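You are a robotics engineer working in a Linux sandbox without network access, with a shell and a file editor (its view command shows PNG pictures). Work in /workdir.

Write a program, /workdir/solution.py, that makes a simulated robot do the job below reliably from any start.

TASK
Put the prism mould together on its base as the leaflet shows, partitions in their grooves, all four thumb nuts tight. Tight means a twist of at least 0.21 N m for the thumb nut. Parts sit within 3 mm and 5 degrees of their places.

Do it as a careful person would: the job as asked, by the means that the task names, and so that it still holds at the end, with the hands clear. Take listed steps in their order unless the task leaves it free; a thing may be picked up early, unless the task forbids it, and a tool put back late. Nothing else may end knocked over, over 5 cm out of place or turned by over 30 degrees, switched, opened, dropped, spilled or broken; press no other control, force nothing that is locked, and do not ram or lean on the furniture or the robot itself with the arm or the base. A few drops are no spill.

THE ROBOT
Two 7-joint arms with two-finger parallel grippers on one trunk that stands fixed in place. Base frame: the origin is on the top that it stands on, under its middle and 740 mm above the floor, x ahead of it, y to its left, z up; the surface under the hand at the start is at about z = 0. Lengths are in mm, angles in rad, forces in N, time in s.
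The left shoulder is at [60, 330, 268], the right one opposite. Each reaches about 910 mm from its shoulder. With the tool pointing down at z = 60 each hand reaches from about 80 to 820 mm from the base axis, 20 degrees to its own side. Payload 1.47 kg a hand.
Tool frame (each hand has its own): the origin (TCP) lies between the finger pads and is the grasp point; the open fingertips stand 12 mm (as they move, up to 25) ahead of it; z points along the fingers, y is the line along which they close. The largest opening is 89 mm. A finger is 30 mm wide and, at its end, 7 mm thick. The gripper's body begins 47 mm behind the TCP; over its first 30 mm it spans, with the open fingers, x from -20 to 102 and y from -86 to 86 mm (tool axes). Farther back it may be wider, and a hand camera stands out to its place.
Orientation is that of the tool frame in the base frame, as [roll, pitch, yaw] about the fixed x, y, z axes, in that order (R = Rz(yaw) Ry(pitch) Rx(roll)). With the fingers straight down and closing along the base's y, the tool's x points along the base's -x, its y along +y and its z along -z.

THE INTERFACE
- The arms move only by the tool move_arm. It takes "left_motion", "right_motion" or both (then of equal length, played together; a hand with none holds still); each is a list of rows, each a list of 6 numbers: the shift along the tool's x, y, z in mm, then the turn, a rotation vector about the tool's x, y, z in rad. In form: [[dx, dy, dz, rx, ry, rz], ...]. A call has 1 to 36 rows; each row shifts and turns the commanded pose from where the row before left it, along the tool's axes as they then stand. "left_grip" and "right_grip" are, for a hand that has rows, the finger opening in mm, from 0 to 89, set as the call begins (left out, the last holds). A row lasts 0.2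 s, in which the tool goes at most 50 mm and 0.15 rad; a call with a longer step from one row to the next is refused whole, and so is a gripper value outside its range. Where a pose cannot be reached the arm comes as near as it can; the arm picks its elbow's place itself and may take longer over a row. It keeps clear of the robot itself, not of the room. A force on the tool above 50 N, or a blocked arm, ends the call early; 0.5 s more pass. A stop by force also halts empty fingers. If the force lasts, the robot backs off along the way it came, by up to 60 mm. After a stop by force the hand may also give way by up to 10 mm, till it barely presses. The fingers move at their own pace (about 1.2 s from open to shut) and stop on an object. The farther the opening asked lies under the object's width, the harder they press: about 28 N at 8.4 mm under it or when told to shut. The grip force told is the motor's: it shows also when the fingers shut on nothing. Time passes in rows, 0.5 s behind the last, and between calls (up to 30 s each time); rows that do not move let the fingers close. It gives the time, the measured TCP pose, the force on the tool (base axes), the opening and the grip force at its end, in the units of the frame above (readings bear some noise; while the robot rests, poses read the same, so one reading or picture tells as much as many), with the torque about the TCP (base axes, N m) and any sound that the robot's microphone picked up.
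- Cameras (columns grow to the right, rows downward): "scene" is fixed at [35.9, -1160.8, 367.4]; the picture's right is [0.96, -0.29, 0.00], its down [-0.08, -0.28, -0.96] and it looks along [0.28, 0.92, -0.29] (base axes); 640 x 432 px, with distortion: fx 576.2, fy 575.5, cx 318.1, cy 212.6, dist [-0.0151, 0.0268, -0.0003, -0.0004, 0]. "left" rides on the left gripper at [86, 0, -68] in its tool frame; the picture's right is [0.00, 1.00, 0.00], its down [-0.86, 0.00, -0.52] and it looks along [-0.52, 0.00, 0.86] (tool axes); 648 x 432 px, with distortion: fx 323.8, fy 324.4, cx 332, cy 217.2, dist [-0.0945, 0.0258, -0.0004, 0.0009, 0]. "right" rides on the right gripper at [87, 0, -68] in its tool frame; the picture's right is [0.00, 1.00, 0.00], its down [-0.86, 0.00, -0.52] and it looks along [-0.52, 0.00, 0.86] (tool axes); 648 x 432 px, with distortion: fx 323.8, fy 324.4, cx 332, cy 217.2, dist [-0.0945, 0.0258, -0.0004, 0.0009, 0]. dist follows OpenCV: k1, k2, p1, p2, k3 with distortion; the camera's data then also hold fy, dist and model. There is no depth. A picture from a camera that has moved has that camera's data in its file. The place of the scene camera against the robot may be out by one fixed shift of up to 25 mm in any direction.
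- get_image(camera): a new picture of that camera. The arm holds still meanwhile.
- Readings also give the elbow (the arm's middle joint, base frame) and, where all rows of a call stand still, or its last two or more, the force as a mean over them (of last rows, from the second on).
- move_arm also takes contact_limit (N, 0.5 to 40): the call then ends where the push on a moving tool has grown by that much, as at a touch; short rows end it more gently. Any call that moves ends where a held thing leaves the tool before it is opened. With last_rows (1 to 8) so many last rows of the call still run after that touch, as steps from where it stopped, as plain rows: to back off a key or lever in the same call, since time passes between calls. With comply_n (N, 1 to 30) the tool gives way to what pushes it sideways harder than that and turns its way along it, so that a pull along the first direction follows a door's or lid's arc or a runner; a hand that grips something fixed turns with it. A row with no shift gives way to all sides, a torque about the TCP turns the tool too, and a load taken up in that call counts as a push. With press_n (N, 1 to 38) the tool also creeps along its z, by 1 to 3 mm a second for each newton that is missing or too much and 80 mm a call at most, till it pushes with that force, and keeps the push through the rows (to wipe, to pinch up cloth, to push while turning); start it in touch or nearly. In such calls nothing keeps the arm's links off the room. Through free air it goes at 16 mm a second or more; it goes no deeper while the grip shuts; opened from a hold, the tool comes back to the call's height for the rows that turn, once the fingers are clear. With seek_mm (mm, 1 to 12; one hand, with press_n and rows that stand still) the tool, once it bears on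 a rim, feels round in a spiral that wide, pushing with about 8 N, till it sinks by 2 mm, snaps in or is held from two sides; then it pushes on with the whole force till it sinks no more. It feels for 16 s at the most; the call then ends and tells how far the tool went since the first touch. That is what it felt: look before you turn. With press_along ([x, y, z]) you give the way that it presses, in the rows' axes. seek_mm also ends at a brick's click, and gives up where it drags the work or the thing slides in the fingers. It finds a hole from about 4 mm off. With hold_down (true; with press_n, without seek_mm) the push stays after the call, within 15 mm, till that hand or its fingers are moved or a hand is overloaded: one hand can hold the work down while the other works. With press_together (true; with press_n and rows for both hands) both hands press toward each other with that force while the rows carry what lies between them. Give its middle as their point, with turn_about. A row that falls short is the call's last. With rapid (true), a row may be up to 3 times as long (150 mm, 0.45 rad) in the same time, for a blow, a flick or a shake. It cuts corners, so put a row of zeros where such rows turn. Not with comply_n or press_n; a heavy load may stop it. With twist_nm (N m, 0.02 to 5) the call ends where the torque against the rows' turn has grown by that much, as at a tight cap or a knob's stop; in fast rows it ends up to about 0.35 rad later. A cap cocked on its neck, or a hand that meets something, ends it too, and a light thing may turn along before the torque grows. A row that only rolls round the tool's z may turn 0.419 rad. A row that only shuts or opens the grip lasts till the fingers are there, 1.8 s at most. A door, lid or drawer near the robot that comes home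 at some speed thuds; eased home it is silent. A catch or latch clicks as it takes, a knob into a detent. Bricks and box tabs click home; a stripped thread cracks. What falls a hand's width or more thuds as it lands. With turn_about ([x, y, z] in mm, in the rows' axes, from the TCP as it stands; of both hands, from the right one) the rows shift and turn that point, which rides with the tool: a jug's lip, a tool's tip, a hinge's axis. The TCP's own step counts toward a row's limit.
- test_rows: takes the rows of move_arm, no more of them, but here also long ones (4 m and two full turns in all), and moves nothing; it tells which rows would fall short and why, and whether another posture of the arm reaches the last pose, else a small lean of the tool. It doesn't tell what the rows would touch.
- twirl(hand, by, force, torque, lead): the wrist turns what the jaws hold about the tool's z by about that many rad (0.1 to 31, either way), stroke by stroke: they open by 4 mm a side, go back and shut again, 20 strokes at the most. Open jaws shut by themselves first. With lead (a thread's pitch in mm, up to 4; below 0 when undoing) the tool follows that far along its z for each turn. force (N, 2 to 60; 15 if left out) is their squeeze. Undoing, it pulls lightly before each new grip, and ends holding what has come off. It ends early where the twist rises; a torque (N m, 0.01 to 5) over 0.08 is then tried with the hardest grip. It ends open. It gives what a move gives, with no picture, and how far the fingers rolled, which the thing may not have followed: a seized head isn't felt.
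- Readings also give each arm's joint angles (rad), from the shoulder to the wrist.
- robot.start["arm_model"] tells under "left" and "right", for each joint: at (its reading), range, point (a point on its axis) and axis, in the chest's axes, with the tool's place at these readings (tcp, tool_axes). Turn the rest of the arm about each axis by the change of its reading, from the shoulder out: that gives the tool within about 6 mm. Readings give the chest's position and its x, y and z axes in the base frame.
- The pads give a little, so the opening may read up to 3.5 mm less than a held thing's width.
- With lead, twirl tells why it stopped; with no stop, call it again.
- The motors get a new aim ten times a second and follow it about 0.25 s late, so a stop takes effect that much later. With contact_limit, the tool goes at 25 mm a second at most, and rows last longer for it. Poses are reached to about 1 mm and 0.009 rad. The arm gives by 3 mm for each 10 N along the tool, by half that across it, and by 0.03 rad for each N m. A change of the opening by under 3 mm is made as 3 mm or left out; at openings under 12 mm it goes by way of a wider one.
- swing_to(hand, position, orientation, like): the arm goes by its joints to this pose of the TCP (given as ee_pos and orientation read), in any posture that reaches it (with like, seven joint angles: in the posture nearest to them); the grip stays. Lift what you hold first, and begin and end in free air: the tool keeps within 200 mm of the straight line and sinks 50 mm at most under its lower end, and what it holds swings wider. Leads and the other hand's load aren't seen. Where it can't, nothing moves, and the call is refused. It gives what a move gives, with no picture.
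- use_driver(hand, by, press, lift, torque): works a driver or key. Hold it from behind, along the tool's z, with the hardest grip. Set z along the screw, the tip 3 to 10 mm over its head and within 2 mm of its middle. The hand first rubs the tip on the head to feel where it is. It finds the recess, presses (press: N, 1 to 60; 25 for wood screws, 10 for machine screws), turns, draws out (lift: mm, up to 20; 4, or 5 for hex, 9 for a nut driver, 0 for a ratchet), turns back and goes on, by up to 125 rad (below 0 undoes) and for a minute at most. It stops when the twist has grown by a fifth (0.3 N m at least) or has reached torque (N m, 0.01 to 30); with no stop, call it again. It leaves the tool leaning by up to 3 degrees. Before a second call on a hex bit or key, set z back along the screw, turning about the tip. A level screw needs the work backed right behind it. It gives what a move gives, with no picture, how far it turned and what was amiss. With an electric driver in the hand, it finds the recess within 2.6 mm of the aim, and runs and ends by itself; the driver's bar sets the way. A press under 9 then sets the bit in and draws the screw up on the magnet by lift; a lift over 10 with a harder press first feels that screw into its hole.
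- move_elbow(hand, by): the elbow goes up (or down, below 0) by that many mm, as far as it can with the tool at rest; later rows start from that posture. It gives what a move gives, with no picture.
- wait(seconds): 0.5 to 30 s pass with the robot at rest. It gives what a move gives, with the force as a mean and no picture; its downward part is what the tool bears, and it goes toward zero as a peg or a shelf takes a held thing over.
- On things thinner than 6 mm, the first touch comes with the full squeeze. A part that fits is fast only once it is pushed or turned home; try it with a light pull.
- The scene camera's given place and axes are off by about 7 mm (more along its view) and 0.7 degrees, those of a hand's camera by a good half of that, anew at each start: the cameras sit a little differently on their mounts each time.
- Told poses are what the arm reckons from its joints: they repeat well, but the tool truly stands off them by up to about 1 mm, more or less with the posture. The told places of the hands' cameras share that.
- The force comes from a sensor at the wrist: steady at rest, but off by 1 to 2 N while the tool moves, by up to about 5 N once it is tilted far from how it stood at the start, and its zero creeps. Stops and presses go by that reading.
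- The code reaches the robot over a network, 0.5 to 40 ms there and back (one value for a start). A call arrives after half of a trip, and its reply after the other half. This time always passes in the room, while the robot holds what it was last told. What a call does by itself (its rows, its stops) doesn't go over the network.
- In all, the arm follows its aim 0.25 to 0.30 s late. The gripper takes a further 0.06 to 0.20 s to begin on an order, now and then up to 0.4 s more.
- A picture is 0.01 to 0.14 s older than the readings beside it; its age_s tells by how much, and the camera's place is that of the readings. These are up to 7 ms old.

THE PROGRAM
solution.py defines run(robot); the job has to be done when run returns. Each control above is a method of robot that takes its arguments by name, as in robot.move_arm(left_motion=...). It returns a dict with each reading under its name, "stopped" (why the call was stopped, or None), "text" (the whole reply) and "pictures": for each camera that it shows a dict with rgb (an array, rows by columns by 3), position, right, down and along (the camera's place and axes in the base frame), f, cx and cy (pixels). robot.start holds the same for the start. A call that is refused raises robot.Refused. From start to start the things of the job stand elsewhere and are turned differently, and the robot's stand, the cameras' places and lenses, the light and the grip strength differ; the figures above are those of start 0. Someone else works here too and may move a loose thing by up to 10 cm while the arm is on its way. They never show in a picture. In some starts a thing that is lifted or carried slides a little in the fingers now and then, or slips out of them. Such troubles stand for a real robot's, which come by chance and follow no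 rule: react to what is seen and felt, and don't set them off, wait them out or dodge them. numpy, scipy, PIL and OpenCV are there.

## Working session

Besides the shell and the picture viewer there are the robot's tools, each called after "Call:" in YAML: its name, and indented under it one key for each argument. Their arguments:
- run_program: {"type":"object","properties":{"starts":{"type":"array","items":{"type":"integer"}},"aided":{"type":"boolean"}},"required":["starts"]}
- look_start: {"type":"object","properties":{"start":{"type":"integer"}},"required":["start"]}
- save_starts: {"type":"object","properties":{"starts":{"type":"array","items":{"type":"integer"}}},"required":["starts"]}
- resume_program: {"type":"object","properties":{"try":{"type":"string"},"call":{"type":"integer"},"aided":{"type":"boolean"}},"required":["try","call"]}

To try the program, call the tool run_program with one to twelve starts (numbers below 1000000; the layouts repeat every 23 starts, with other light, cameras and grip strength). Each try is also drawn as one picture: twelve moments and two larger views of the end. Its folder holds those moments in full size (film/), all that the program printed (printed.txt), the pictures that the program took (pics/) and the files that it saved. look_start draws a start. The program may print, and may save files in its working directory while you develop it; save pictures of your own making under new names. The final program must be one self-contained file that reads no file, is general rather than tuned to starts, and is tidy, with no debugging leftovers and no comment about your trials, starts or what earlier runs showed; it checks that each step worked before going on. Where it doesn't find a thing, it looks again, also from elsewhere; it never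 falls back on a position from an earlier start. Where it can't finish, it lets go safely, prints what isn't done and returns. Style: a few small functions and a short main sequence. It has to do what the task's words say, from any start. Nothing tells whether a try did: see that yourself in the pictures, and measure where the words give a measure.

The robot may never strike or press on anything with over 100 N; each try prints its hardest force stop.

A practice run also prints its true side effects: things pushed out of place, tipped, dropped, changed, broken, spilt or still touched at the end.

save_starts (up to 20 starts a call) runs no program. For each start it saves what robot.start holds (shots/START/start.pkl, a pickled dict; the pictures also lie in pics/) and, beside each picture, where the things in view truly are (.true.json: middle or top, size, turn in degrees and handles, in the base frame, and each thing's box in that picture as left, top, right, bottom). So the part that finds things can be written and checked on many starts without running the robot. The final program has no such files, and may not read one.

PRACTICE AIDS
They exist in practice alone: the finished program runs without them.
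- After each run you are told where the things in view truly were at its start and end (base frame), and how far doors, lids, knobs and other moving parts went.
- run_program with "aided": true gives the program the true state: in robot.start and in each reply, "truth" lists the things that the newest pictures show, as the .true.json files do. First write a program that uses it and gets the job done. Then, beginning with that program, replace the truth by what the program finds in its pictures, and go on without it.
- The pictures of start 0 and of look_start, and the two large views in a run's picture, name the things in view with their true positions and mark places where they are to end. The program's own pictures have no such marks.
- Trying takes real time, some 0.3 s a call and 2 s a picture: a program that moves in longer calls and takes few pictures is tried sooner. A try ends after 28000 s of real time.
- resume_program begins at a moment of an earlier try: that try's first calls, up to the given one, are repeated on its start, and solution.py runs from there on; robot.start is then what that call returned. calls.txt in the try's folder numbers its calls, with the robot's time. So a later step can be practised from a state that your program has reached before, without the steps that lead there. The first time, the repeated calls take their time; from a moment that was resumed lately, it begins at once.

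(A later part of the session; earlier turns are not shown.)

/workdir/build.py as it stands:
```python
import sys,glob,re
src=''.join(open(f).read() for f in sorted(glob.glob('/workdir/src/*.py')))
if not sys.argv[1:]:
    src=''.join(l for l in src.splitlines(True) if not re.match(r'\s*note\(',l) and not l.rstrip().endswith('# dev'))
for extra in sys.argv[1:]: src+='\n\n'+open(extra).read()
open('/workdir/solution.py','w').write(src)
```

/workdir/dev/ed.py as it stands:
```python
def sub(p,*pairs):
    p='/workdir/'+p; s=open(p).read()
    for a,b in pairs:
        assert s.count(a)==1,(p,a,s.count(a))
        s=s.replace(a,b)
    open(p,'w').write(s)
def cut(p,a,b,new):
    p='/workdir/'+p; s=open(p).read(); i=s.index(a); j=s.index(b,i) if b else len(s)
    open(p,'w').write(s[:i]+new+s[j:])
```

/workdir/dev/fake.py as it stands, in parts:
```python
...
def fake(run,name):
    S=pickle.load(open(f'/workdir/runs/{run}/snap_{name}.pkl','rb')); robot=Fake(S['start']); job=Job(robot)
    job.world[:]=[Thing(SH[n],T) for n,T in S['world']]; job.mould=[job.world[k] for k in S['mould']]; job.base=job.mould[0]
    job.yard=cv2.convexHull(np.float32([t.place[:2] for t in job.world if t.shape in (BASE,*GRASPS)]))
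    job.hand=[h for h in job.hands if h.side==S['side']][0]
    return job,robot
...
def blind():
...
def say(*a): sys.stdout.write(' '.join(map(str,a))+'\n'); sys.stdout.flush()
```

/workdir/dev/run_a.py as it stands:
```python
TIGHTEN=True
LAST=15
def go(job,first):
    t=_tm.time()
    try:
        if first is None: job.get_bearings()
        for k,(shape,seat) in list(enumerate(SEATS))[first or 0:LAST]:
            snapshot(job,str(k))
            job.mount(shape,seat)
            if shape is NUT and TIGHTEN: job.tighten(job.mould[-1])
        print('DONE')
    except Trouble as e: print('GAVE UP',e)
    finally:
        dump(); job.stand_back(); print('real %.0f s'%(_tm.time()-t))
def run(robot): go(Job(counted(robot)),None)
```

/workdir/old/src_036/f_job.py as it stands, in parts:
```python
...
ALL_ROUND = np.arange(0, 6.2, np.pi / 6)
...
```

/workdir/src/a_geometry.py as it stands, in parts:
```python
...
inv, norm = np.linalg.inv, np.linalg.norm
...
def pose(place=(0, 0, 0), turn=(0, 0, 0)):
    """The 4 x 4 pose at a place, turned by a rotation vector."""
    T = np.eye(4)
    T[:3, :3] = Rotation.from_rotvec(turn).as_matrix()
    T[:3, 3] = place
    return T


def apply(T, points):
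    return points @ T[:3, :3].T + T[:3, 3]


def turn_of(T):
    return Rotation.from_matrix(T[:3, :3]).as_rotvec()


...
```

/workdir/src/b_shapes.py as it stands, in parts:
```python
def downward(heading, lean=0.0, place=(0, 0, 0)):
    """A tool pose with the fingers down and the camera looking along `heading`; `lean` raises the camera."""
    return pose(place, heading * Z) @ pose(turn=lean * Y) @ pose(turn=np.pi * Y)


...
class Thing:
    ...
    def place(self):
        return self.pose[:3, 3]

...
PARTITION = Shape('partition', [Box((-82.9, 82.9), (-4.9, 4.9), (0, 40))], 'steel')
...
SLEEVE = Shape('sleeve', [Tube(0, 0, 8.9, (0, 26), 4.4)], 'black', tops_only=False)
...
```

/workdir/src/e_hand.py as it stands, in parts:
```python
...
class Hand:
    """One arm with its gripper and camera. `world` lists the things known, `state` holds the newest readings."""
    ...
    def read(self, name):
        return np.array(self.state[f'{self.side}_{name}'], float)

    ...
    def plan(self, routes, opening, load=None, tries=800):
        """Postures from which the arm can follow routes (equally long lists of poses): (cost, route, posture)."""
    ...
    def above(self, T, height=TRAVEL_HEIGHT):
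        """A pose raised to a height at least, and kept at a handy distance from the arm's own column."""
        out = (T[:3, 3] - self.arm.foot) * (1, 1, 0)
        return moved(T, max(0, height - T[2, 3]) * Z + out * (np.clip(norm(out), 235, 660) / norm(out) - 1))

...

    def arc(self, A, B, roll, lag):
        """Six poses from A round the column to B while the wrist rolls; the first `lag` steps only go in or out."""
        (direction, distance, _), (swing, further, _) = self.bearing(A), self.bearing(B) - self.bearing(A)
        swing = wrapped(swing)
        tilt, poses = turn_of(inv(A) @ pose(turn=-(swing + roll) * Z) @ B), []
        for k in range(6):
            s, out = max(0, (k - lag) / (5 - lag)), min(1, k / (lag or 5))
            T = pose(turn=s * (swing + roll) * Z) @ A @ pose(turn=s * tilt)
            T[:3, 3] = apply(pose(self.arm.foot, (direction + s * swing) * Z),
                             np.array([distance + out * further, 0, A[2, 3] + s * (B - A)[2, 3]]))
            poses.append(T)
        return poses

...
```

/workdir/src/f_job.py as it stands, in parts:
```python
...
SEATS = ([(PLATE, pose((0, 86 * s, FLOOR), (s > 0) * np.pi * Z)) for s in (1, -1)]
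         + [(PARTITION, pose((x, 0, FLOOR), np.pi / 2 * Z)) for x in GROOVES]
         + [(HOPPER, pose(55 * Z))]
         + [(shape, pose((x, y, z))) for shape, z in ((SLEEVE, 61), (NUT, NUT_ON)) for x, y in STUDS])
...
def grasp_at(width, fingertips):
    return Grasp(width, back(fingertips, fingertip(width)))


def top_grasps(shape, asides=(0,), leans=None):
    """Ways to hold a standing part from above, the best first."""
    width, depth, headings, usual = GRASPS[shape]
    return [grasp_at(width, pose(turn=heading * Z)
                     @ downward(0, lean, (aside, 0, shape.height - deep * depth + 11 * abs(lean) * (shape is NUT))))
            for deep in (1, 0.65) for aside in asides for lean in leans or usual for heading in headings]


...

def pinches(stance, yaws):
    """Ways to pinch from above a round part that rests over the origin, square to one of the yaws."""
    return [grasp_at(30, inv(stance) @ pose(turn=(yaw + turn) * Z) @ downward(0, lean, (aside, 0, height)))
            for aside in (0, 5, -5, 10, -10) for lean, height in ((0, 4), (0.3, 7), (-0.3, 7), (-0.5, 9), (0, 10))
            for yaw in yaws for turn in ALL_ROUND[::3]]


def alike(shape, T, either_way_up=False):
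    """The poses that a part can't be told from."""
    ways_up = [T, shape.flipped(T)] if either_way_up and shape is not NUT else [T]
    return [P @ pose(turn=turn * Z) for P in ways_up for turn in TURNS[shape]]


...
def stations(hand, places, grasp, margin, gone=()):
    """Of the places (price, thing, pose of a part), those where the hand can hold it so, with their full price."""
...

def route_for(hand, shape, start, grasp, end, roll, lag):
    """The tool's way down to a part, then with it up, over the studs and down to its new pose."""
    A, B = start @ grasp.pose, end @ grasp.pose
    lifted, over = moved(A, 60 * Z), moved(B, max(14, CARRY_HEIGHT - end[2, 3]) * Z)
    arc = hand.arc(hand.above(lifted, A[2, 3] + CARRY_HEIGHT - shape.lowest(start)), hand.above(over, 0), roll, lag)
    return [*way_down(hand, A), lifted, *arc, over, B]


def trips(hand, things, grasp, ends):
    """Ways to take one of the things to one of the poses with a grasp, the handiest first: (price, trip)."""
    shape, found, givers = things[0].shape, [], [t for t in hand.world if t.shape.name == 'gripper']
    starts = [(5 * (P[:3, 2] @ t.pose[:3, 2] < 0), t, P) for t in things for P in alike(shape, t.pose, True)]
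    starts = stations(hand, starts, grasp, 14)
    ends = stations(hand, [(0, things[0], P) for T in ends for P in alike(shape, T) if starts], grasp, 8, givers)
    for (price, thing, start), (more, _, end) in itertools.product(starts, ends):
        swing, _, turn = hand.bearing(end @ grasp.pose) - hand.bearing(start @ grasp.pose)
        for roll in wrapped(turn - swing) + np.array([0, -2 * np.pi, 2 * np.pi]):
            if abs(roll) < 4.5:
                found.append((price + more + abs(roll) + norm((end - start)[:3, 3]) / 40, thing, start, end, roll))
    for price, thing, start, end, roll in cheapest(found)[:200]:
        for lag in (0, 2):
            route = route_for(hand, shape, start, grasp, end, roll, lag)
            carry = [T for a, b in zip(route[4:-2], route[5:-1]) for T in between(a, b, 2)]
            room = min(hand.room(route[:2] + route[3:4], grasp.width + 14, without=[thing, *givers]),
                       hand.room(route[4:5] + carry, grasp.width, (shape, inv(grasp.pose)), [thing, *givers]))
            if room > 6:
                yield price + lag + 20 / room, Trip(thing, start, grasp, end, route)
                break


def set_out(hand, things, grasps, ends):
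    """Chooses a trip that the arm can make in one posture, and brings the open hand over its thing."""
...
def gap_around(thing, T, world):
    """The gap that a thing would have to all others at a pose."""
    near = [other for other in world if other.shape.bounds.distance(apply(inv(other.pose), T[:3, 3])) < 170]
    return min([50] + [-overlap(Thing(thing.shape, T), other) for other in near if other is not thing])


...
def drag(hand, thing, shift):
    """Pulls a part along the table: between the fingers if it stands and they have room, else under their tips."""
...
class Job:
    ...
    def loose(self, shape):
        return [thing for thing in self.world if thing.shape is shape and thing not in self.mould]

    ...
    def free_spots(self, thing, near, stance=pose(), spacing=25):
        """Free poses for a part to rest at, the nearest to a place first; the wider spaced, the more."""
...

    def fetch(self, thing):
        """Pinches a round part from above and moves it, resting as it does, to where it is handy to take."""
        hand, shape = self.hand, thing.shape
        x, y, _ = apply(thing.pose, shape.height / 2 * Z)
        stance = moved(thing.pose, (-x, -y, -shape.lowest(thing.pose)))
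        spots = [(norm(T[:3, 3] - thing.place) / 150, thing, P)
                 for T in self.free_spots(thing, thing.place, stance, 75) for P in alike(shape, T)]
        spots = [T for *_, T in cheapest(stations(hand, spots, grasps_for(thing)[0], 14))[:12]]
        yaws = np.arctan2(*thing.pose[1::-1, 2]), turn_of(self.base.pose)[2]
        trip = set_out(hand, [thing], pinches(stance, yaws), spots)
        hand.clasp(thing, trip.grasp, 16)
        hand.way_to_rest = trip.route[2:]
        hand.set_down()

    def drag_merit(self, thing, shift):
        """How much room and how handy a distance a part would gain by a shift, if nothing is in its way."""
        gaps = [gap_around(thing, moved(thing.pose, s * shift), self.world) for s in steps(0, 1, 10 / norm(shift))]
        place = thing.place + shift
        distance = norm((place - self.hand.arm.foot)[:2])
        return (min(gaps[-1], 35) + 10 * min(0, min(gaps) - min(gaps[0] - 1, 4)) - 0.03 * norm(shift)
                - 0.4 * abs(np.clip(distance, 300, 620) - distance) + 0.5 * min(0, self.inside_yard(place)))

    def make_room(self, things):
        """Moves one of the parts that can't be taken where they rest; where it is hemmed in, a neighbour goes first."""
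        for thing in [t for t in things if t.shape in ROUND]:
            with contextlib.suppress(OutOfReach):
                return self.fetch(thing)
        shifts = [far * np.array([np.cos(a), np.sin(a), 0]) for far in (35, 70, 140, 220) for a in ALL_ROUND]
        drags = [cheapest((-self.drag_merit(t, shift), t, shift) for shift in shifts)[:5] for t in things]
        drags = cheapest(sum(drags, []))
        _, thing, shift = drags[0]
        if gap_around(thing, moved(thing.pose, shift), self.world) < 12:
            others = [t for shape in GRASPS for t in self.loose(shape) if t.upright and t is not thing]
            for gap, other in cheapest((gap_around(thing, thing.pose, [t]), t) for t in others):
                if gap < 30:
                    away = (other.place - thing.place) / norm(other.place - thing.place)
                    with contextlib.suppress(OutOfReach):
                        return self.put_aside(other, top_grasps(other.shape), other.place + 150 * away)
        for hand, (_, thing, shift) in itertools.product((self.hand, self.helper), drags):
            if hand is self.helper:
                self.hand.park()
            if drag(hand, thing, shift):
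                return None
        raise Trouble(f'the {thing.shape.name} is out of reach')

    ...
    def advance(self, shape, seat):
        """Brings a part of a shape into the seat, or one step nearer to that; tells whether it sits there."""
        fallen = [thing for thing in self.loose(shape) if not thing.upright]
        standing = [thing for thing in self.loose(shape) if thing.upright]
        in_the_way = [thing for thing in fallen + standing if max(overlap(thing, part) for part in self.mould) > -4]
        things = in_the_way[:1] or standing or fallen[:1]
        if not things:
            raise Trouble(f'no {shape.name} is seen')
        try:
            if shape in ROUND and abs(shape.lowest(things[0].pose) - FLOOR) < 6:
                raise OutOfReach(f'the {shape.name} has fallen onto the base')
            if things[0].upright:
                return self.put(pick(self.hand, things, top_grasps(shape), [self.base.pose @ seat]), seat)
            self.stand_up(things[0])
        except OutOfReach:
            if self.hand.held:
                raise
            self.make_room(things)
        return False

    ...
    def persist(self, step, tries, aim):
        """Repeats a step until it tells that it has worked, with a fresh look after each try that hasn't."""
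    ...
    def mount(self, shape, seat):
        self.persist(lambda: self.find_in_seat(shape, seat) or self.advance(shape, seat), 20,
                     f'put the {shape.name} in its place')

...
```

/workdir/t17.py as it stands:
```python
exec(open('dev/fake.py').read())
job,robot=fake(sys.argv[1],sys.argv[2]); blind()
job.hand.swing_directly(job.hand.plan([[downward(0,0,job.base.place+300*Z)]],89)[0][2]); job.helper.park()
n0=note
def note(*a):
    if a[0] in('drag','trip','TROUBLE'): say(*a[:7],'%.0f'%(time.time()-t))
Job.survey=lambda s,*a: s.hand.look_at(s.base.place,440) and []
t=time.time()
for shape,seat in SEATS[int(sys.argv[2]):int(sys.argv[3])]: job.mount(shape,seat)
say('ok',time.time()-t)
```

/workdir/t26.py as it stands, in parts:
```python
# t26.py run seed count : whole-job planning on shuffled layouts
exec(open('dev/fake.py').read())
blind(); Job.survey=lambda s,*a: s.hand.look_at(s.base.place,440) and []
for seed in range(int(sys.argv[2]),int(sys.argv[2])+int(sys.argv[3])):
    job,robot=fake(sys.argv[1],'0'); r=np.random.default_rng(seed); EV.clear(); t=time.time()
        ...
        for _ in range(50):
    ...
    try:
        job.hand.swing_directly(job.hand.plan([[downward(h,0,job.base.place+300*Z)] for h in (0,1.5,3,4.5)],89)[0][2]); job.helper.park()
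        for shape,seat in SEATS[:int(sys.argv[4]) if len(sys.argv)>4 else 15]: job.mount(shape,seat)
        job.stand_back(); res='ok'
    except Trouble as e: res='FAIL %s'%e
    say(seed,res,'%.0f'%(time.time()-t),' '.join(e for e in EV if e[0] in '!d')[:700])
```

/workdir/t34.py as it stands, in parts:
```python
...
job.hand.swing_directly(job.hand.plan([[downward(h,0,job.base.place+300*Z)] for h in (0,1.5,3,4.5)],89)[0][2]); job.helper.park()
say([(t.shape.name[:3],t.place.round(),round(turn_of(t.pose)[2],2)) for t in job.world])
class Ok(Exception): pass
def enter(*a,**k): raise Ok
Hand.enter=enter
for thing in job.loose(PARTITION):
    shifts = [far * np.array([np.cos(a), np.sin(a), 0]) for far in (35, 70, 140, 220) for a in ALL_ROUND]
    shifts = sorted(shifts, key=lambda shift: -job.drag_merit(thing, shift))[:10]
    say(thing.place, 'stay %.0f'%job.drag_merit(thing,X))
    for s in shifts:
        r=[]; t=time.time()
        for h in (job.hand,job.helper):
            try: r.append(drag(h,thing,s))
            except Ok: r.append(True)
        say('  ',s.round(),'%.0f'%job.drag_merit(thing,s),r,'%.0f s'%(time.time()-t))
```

```bash
cd /workdir && export OMP_NUM_THREADS=1; (timeout 560 python3 t17.py 036_start243 4 15 > /tmp/o1 2>&1 & timeout 560 python3 t17.py 035_start220 7 15 > /tmp/o2 2>&1; wait); cat /tmp/o1 /tmp/o2 | cut -c1-250
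```

```text
drag partition 31.7 [802.  23.  43.] [ 0.33 -0.33 -0.88] [-121.   70.    0.] 4
trip partition [688. 120.  -3.] [505.  91.  14.] lean -0.29552020666133944 cost 10
drag partition 41.6 [851.   1.  40.] [ 0.68 -0.22 -0.7 ] [-110.  191.    0.] 23
trip partition [757. 187.  -1.] [455.  91.  14.] lean -0.29552020666133944 cost 28
trip hopper [255.  62.  -1.] [530.  91.  54.] lean -0.1494381324735991 cost 33
trip sleeve [290. -68.  -1.] [433.   5.  60.] lean 1.2246467991473532e-16 cost 41
trip sleeve [247. -75.  -1.] [625.   4.  60.] lean 1.2246467991473532e-16 cost 46
trip sleeve [ 253. -128.   -1.] [626. 176.  60.] lean 1.2246467991473532e-16 cost 53
trip sleeve [ 248. -171.   -1.] [434. 177.  60.] lean 1.2246467991473532e-16 cost 59
trip thumb nut [485. 243.  -1.] [433.   5.  93.] lean 1.2246467991473532e-16 cost 66
trip thumb nut [400. 324.  -1.] [625.   4.  93.] lean 1.2246467991473532e-16 cost 72
trip thumb nut [308. 197.  -1.] [626. 176.  93.] lean 1.2246467991473532e-16 cost 79
trip thumb nut [188. 286.  -1.] [434. 177.  93.] lean -0.19866933079506113 cost 85
ok 84.99279475212097
trip sleeve [291. -69.  -1.] [619. 213.  59.] lean 1.2246467991473532e-16 cost 7
trip sleeve [248. -77.  -1.] [430. 181.  59.] lean 1.2246467991473532e-16 cost 13
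trip sleeve [ 254. -130.   -1.] [458.  12.  59.] lean 1.2246467991473532e-16 cost 19
trip sleeve [ 249. -172.   -2.] [ 249. -172.    0.] lean 0.0012699905694600526 cost 47
trip sleeve [ 249. -172.    0.] [ 249. -172.    0.] lean 0.001269990569460125 cost 74
trip sleeve [ 249. -172.    0.] [ 249. -172.    0.] lean 0.0012699905694605346 cost 102
trip sleeve [ 249. -172.    0.] [ 249. -172.    0.] lean 0.0012699905694599659 cost 130
trip sleeve [ 249. -172.    0.] [ 249. -172.    0.] lean 0.00126999056946241 cost 157
trip sleeve [ 249. -172.    0.] [ 249. -172.    0.] lean 0.0012699905694623828 cost 183
trip sleeve [ 249. -172.    0.] [ 249. -172.    0.] lean 0.0012699905694621015 cost 210
trip sleeve [ 249. -172.    0.] [ 249. -172.    0.] lean 0.0012699905694627605 cost 237
trip sleeve [ 249. -172.    0.] [ 249. -172.    0.] lean 0.001269990569462068 cost 265
trip sleeve [ 249. -172.    0.] [ 249. -172.    0.] lean 0.0012699905694617984 cost 292
trip sleeve [ 249. -172.    0.] [ 249. -172.    0.] lean 0.0012699905694629374 cost 320
trip sleeve [ 249. -172.    0.] [ 249. -172.    0.] lean 0.0012699905694627928 cost 348
trip sleeve [ 249. -172.    0.] [ 249. -172.    0.] lean 0.0012699905694625022 cost 376
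trip sleeve [ 249. -172.    0.] [ 249. -172.    0.] lean 0.0012699905694608987 cost 403
trip sleeve [ 249. -172.    0.] [ 249. -172.    0.] lean 0.0012699905694604162 cost 431
trip sleeve [ 249. -172.    0.] [ 249. -172.    0.] lean 0.0012699905694603796 cost 459
trip sleeve [ 249. -172.    0.] [ 249. -172.    0.] lean 0.001269990569461056 cost 487
trip sleeve [ 249. -172.    0.] [ 249. -172.    0.] lean 0.0012699905694624457 cost 515
trip sleeve [ 249. -172.    0.] [ 249. -172.    0.] lean 0.0012699905694595127 cost 542
```

```bash
cd /workdir && cat > t39.py <<'E'
exec(open('dev/fake.py').read())
blind()
job,robot=fake('035_start220','7'); hand=job.hand
say([(t.shape.name[:3],t.place.round(),round(turn_of(t.pose)[2],2)) for t in job.world[3:5]])
for k in range(7,15):
    shape,seat=SEATS[k]; th=job.loose(shape)[-1]
    say(shape.name,(job.base.pose@seat)[:3,3].round(),[len(stations(hand,[(0,th,P) for P in alike(shape,job.base.pose@seat)],g,8)) for g in top_grasps(shape,leans=(0,.25,-.25,.5,-.35,-.45))])
th=min(job.loose(SLEEVE),key=lambda t:t.place[1])
for k in range(7,11):
  for g in top_grasps(SLEEVE,leans=(0,.25,-.25,.5,-.35,-.45))[:6]:
    tr=list(trips(hand,[th],g,[job.base.pose@SEATS[k][1]]))
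    say(k,len(stations(hand,[(0,th,P) for P in alike(SLEEVE,th.pose)],g,14)),len(tr),len({o[1] for o in hand.plan([t.route for _,t in tr],32,(SLEEVE,inv(g.pose)),2400)}))
E
OMP_NUM_THREADS=1 timeout 570 python3 t39.py; grep -E "trip sleeve|TROUBLE" runs/035_start220/log.txt | cut -c1-150
```

```text
[('bas', array([539., 112.,  -2.]), np.float64(0.16)), ('lea', array([548., -74.,  -1.]), np.float64(-3.08))]
sleeve [619. 213.  59.] [4, 3, 3, 3, 3, 3, 4, 3, 3, 5, 5, 5]
sleeve [430. 181.  59.] [4, 3, 3, 3, 3, 3, 4, 5, 5, 5, 6, 5]
sleeve [458.  12.  59.] [4, 4, 4, 3, 3, 3, 4, 4, 4, 5, 6, 5]
sleeve [647.  43.  59.] [4, 2, 2, 1, 1, 1, 4, 2, 2, 2, 2, 2]
thumb nut [619. 213.  92.] [12, 12, 12, 12, 12, 12, 12, 12, 12, 12, 12, 12]
thumb nut [430. 181.  92.] [12, 12, 12, 12, 12, 12, 12, 12, 12, 12, 12, 12]
thumb nut [458.  11.  92.] [12, 12, 12, 12, 12, 12, 12, 12, 12, 12, 12, 12]
thumb nut [647.  43.  92.] [12, 10, 10, 7, 9, 8, 12, 10, 10, 7, 9, 8]
7 10 16 8
7 8 4 4
7 8 16 11
7 5 7 5
7 7 16 11
7 7 17 11
8 10 51 44
8 8 28 24
8 8 28 26
8 5 20 10
8 7 28 24
8 7 28 24
9 10 41 39
9 8 38 28
9 8 27 22
9 5 16 12
9 7 20 17
9 7 19 16
10 10 0 0
10 8 0 0
10 8 0 0
10 5 0 0
10 7 0 0
10 7 0 0
[v30 c151] TROUBLE the fingers met something on the way to the partition [714.  31.  58.] 261.70 
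[v37 c179] TROUBLE the fingers met something on the way to the partition [714.  30.  52.] 311.10 
[v44 c207] TROUBLE the fingers met something on the way to the partition [714.  29.  49.] 362.20 
[v79 c401] trip sleeve [291. -69.  -1.] [619. 213.  59.] lean 0.00 cost 20.35
[v83 c429] trip sleeve [248. -77.  -1.] [430. 181.  59.] lean 0.00 cost 17.45
[v87 c458] trip sleeve [ 254. -130.   -1.] [458.  12.  59.] lean 0.00 cost 16.81
[v101 c627] trip sleeve [ 305. -148.   -2.] [647.  43.  59.] lean 0.43 cost 27.98
[v111 c688] trip sleeve [648.  43.  59.] [646.  43.  59.] lean 0.00 cost 12.58
```

```bash
cd /workdir && python3 - <<'E'
exec(open('dev/ed.py').read())
sub('src/e_hand.py',
('''    def arc(self, A, B, roll, lag):
        """Six poses from A round the column to B while the wrist rolls; the first `lag` steps only go in or out."""
''','''    def arc(self, A, B, roll, lag, cut):
        """Six poses from A round the column to B while the wrist rolls.

        The first `lag` steps only go in or out, and the middle of the way lies nearer to the column by `cut`.
        """
'''),
('''            T[:3, 3] = apply(pose(self.arm.foot, (direction + s * swing) * Z),
                             np.array([distance + out * further, 0, A[2, 3] + s * (B - A)[2, 3]]))
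''','''            place = (distance + out * further - cut * np.sin(s * np.pi)) * X + (A[2, 3] + s * (B - A)[2, 3]) * Z
            T[:3, 3] = apply(pose(self.arm.foot, (direction + s * swing) * Z), place)
'''))
sub('src/f_job.py',
("def route_for(hand, shape, start, grasp, end, roll, lag):","def route_for(hand, shape, start, grasp, end, bend):"),
("hand.above(over, 0), roll, lag)","hand.above(over, 0), *bend)"),
('''        for lag in (0, 2):
            route = route_for(hand, shape, start, grasp, end, roll, lag)
''','''        for detour, (lag, cut) in enumerate(((0, 0), (2, 0), (0, 150))):
            route = route_for(hand, shape, start, grasp, end, (roll, lag, cut))
'''),
("yield price + lag + 20 / room","yield price + 2 * detour + 20 / room"),
('''    def fetch(self, thing):
        """Pinches a round part from above and moves it, resting as it does, to where it is handy to take."""
''','''    def fetch(self, thing, near):
        """Pinches a round part from above and moves it, resting as it does, to a handy spot near a place."""
'''),
('''        spots = [(norm(T[:3, 3] - thing.place) / 150, thing, P)
                 for T in self.free_spots(thing, thing.place, stance, 75) for P in alike(shape, T)]
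''','''        spots = [(norm(T[:3, 3] - near) / 100, thing, P) for T in self.free_spots(thing, near, stance, 75)
                 for P in alike(shape, T) if norm(T[:3, 3] - thing.place) > 60]
'''),
("14))[:12]]","14))[:30]]"),
("    def make_room(self, things):","    def make_room(self, things, seat):"),
("self.fetch(thing)","self.fetch(thing, (thing.place + apply(self.base.pose, seat[:3, 3])) / 2)"),
("self.make_room(things)","self.make_room(things, seat)"))
E
OMP_NUM_THREADS=1 timeout 570 python3 t39.py | tail -6
```

```text
10 10 46 35
10 8 20 8
10 8 17 7
10 5 7 4
10 7 7 7
10 7 7 7
```

```bash
cd /workdir && export OMP_NUM_THREADS=1; (timeout 3000 python3 t26.py 035_start220 0 12 15 > /tmp/o1 2>&1 & timeout 3000 python3 t26.py 036_start210 0 12 15 > /tmp/o2 2>&1; wait); cat /tmp/o1 /tmp/o2
```

```text
Still running in the background as job /tmp/bash_jobs.1000/4fd894a554a7 (pid 2808).
```

```bash
cat /tmp/o1 /tmp/o2; ps aux --sort=-%cpu | head -5 | cut -c1-150
```

```text
0 ok 116 drag31[ 0.33 -0.1 ] drag31[ 0.27 -0.39] drag37[ 0.54 -0.16]
1 ok 109 drag31[ 0.3  -0.36] drag37[ 0.5  -0.25]
2 ok 109 drag31[ 0.3  -0.37] drag37[ 0.48 -0.41]
3 ok 121 drag31[ 0.27 -0.38] drag41[ 0.7  -0.17]
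4 ok 131 drag31[ 0.24 -0.41] drag31[ 0.33 -0.33] drag37[ 0.43 -0.65]
5 ok 129 drag24[ 0.04 -0.34] drag31[ 0.29 -0.37] drag41[ 0.67 -0.26]
6 ok 112 drag31[ 0.27 -0.38] drag41[ 0.76 -0.03]
7 ok 106 drag31[ 0.33 -0.1 ] drag37[ 0.53 -0.19]
8 ok 101 drag31[ 0.28 -0.38] drag37[ 0.52 -0.22]
9 ok 110 drag31[ 0.36 -0.3 ] drag41[ 0.69 -0.19]
0 ok 90 
1 ok 107 
2 ok 76 
3 ok 301 
4 ok 568 drag26[ 0. -0.]
5 ok 80 
6 ok 78 
7 ok 83 
8 ok 86 
9 ok 94 
USER       PID %CPU %MEM    VSZ   RSS TTY      STAT START   TIME COMMAND
root         1  0.2  0.3  65456 13372 ?        S<Ll 21:03   0:22 /process_api --firecracker-init --addr 0.0.0.0:2024 --max-ws-buffer-size 32768 --bloc
```

```bash
cd /workdir && sleep 200; cat /tmp/o1 /tmp/o2 | grep -E "^1[01]"; sed -i "s/' '.join(e for e in EV if e\[0\] in '!d')/' '.join(e for e in EV if e[0] in '!d' or len(EV)>17)/" t26.py; export OMP_NUM_THREADS=1; (timeout 900 python3 -m cProfile -s cumtime t26.py 036_start210 4 1 15 > /tmp/o3 2>&1 &  timeout 900 python3 -m cProfile -s cumtime t26.py 036_start210 3 1 15 > /tmp/o4 2>&1; wait); head -24 /tmp/o3 /tmp/o4 | cut -c1-200
```

```text
10 ok 311 
11 ok 97 drag26[-0.19  0.28]
Still running in the background as job /tmp/bash_jobs.1000/4680944ad81d (pid 3353).
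```

```bash
cd /workdir && cat /tmp/o1 /tmp/o2 | grep -E "^1[01]"; head -18 /tmp/o3 /tmp/o4 | cut -c1-200
```

```text
10 FAIL could not put the partition in its place 1350 drag31[ 0.32 -0.34] !the partition is out of reach@make_room<advance<<lambda> !the partition is out of reach@make_room<advance<<lambda> !the partition is out of reach@make_room<advance<<lambda> !the partition is out of reach@make_room<advance<<lambda> !the partition is out of reach@make_room<advance<<lambda> !the partition is out of reach@make_room<advance<<lambda> !the partition is out of reach@make_room<advance<<lambda> !the partition is out of reach@make_room<advance<<lambda> !the partition is out of reach@make_room<advance<<lambda> !the partition is out of reach@make_room<advance<<lambda> !the partition is out of reach@make_room<advance<<lambda> !the partition is out of reach@make_room<a
11 ok 105 drag31[ 0.3  -0.36] drag37[ 0.53 -0.19]
10 ok 311 
11 ok 97 drag26[-0.19  0.28]
==> /tmp/o3 <==
4 ok 781 drag26[ 0. -0.]
         165003249 function calls (164987907 primitive calls) in 781.663 seconds

   Ordered by: cumulative time

   ncalls  tottime  percall  cumtime  percall filename:lineno(function)
    415/1    0.082    0.000  781.689  781.689 {built-in method builtins.exec}
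        1    0.001    0.001  781.689  781.689 t26.py:1(<module>)
       15    0.000    0.000  780.164   52.011 <string>:1588(mount)
       15    0.000    0.000  780.164   52.011 <string>:1574(persist)
       17    0.000    0.000  779.458   45.850 <string>:1589(<lambda>)
       17    0.005    0.000  779.458   45.850 <string>:1547(advance)
       18    0.040    0.002  741.769   41.209 <string>:1102(set_out)
        2    0.000    0.000  659.212  329.606 <string>:1502(make_room)
      782    1.305    0.002  657.525    0.841 <string>:1080(trips)
        1    0.029    0.029  655.504  655.504 <string>:1480(fetch)
    71217   13.984    0.000  556.155    0.008 <string>:812(room)
  6369583   98.886    0.000  438.674    0.000 <string>:54(distance)

==> /tmp/o4 <==
3 ok 454 
         80723804 function calls (80707738 primitive calls) in 454.981 seconds

   Ordered by: cumulative time

   ncalls  tottime  percall  cumtime  percall filename:lineno(function)
    415/1    0.065    0.000  455.012  455.012 {built-in method builtins.exec}
        1    0.001    0.001  455.012  455.012 t26.py:1(<module>)
       15    0.000    0.000  453.440   30.229 <string>:1588(mount)
       15    0.000    0.000  453.440   30.229 <string>:1574(persist)
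       16    0.000    0.000  452.845   28.303 <string>:1589(<lambda>)
       16    0.001    0.000  452.845   28.303 <string>:1547(advance)
       17    0.036    0.002  415.103   24.418 <string>:1102(set_out)
      694    0.654    0.001  325.922    0.470 <string>:1080(trips)
        1    0.000    0.000  319.857  319.857 <string>:1502(make_room)
        1    0.015    0.015  319.857  319.857 <string>:1480(fetch)
    33821    7.207    0.000  274.517    0.008 <string>:812(room)
  2862236   48.826    0.000  215.602    0.000 <string>:54(distance)
```

```bash
cd /workdir && python3 - <<'E'
exec(open('dev/ed.py').read())
cut('src/f_job.py',"def pinches(stance, yaws):","\n\ndef alike",'''def pinches(stance, yaw):
    """Ways to pinch from above a round part that rests over the origin, square to a yaw or to its own axis."""
    x, y, z = stance[:3, 2]
    headings = [yaw] if abs(z) > 0.8 else np.add.outer((np.arctan2(y, x), yaw), ALL_ROUND[::3]).ravel()
    return [grasp_at(30, inv(stance) @ pose(turn=heading * Z) @ downward(0, lean, (aside, 0, height)))
            for aside in (0, 5, -5, 10, -10) for lean, height in ((0, 4), (0.3, 7), (-0.3, 7), (-0.5, 9), (0, 10))
            for heading in headings]
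''')
sub('src/f_job.py',
('''        yaws = np.arctan2(*thing.pose[1::-1, 2]), turn_of(self.base.pose)[2]
        trip = set_out(hand, [thing], pinches(stance, yaws), spots)
''','''        trip = set_out(hand, [thing], pinches(stance, turn_of(self.base.pose)[2]), spots)
'''))
s=open('t26.py').read()
s=s.replace("for shape,seat in SEATS[:int(sys.argv[4]) if len(sys.argv)>4 else 15]: job.mount(shape,seat)","for shape,seat in SEATS[:6]: job.persist(lambda: job.advance(shape,seat),2,'x')")
s+='''
    say([(t.shape.name[:3],t.place.round(),round(turn_of(t.pose)[2],2)) for t in job.world])
    class Ok(Exception): pass
    def enter(*a,**k): raise Ok
    Hand.enter=enter
    for thing in job.loose(PARTITION):
        shifts = [far * np.array([np.cos(a), np.sin(a), 0]) for far in (35, 70, 140, 220) for a in ALL_ROUND]
        shifts = sorted(shifts, key=lambda shift: -job.drag_merit(thing, shift))[:14]
        say(thing.place, 'stay %.0f'%job.drag_merit(thing,X), gap_around(thing,thing.pose,job.world))
        for s in shifts:
            r=[]; t=time.time()
            for h in (job.hand,job.helper):
                try: r.append(drag(h,thing,s))
                except Ok: r.append(True)
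            say('  ',s.round(),'%.0f'%job.drag_merit(thing,s),r,'%.0f s'%(time.time()-t))
'''
open('t40.py','w').write(s)
E
export OMP_NUM_THREADS=1; (timeout 570 python3 t40.py 035_start220 10 1 > /tmp/o3 2>&1 &  timeout 570 python3 t26.py 036_start210 3 2 15 > /tmp/o4 2>&1; wait); cat /tmp/o3 /tmp/o4 | sed 's/np.float64//g;s/array//g'
```

```text
10 FAIL could not x 149 drag31[ 0.32 -0.34] !the partition is out of reach@make_room<advance<<lambda> !the partition is out of reach@make_room<advance<<lambda>
[('col', ([ 60., 330.,   0.]), (0.0)), ('col', ([  60., -330.,    0.]), (0.0)), ('col', ([0., 0., 0.]), (0.0)), ('bas', ([530.,  90.,  -2.]), (-0.0)), ('lea', ([548., -74.,  -1.]), (-3.08)), ('hop', ([237.,  90.,  -1.]), (2.82)), ('end', ([530.,   4.,  13.]), (-0.0)), ('end', ([530., 176.,  13.]), (3.14)), ('par', ([455.,  90.,  13.]), (1.57)), ('par', ([505.,  90.,  13.]), (1.57)), ('par', ([555.,  90.,  13.]), (1.57)), ('par', ([887.,   2.,  -2.]), (1.22)), ('sle', ([318., -82.,  -2.]), (0.02)), ('sle', ([230., -80.,  -2.]), (0.12)), ('sle', ([ 269., -128.,   -1.]), (-0.02)), ('sle', ([ 250., -186.,   -2.]), (-0.23)), ('thu', ([384., 335.,  -1.]), (-0.3)), ('thu', ([497., 225.,  -2.]), (-0.22)), ('thu', ([325., 219.,  -1.]), (-0.32)), ('thu', ([198., 265.,  -1.]), (-0.05))]
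[887.32   1.76  -1.55] stay -74 50
   [-191.  110.    0.] -12 [False, False] 11 s
   [-110.  191.    0.] -16 [False, False] 11 s
   [-121.   70.    0.] -22 [False, False] 11 s
   [-70. 121.   0.] -35 [False, False] 11 s
   [-61.  35.   0.] -47 [False, False] 11 s
   [-35.  61.   0.] -54 [False, False] 12 s
   [-70.   0.   0.] -58 [False, False] 11 s
   [-30.  17.   0.] -60 [False, False] 11 s
   [-35.   0.   0.] -61 [False, False] 11 s
   [-17.  30.   0.] -63 [False, False] 11 s
   [-61. -35.   0.] -67 [False, False] 11 s
   [-30. -17.   0.] -70 [False, False] 12 s
   [ 0. 35.  0.] -76 [False, False] 12 s
   [ 0. 70.  0.] -79 [False, False] 11 s
3 ok 177 
4 ok 188 drag26[ 0. -0.]
```

```bash
cd /workdir && cp -r src old/src_039 && python3 build.py dev/hooks.py dev/run_a.py && python3 -c "import solution" && rm -f runs/038_start210/views.pkl; df -h /workdir | tail -1
```

```text
/dev/vda        252G  2.2G   79G   3% /
```

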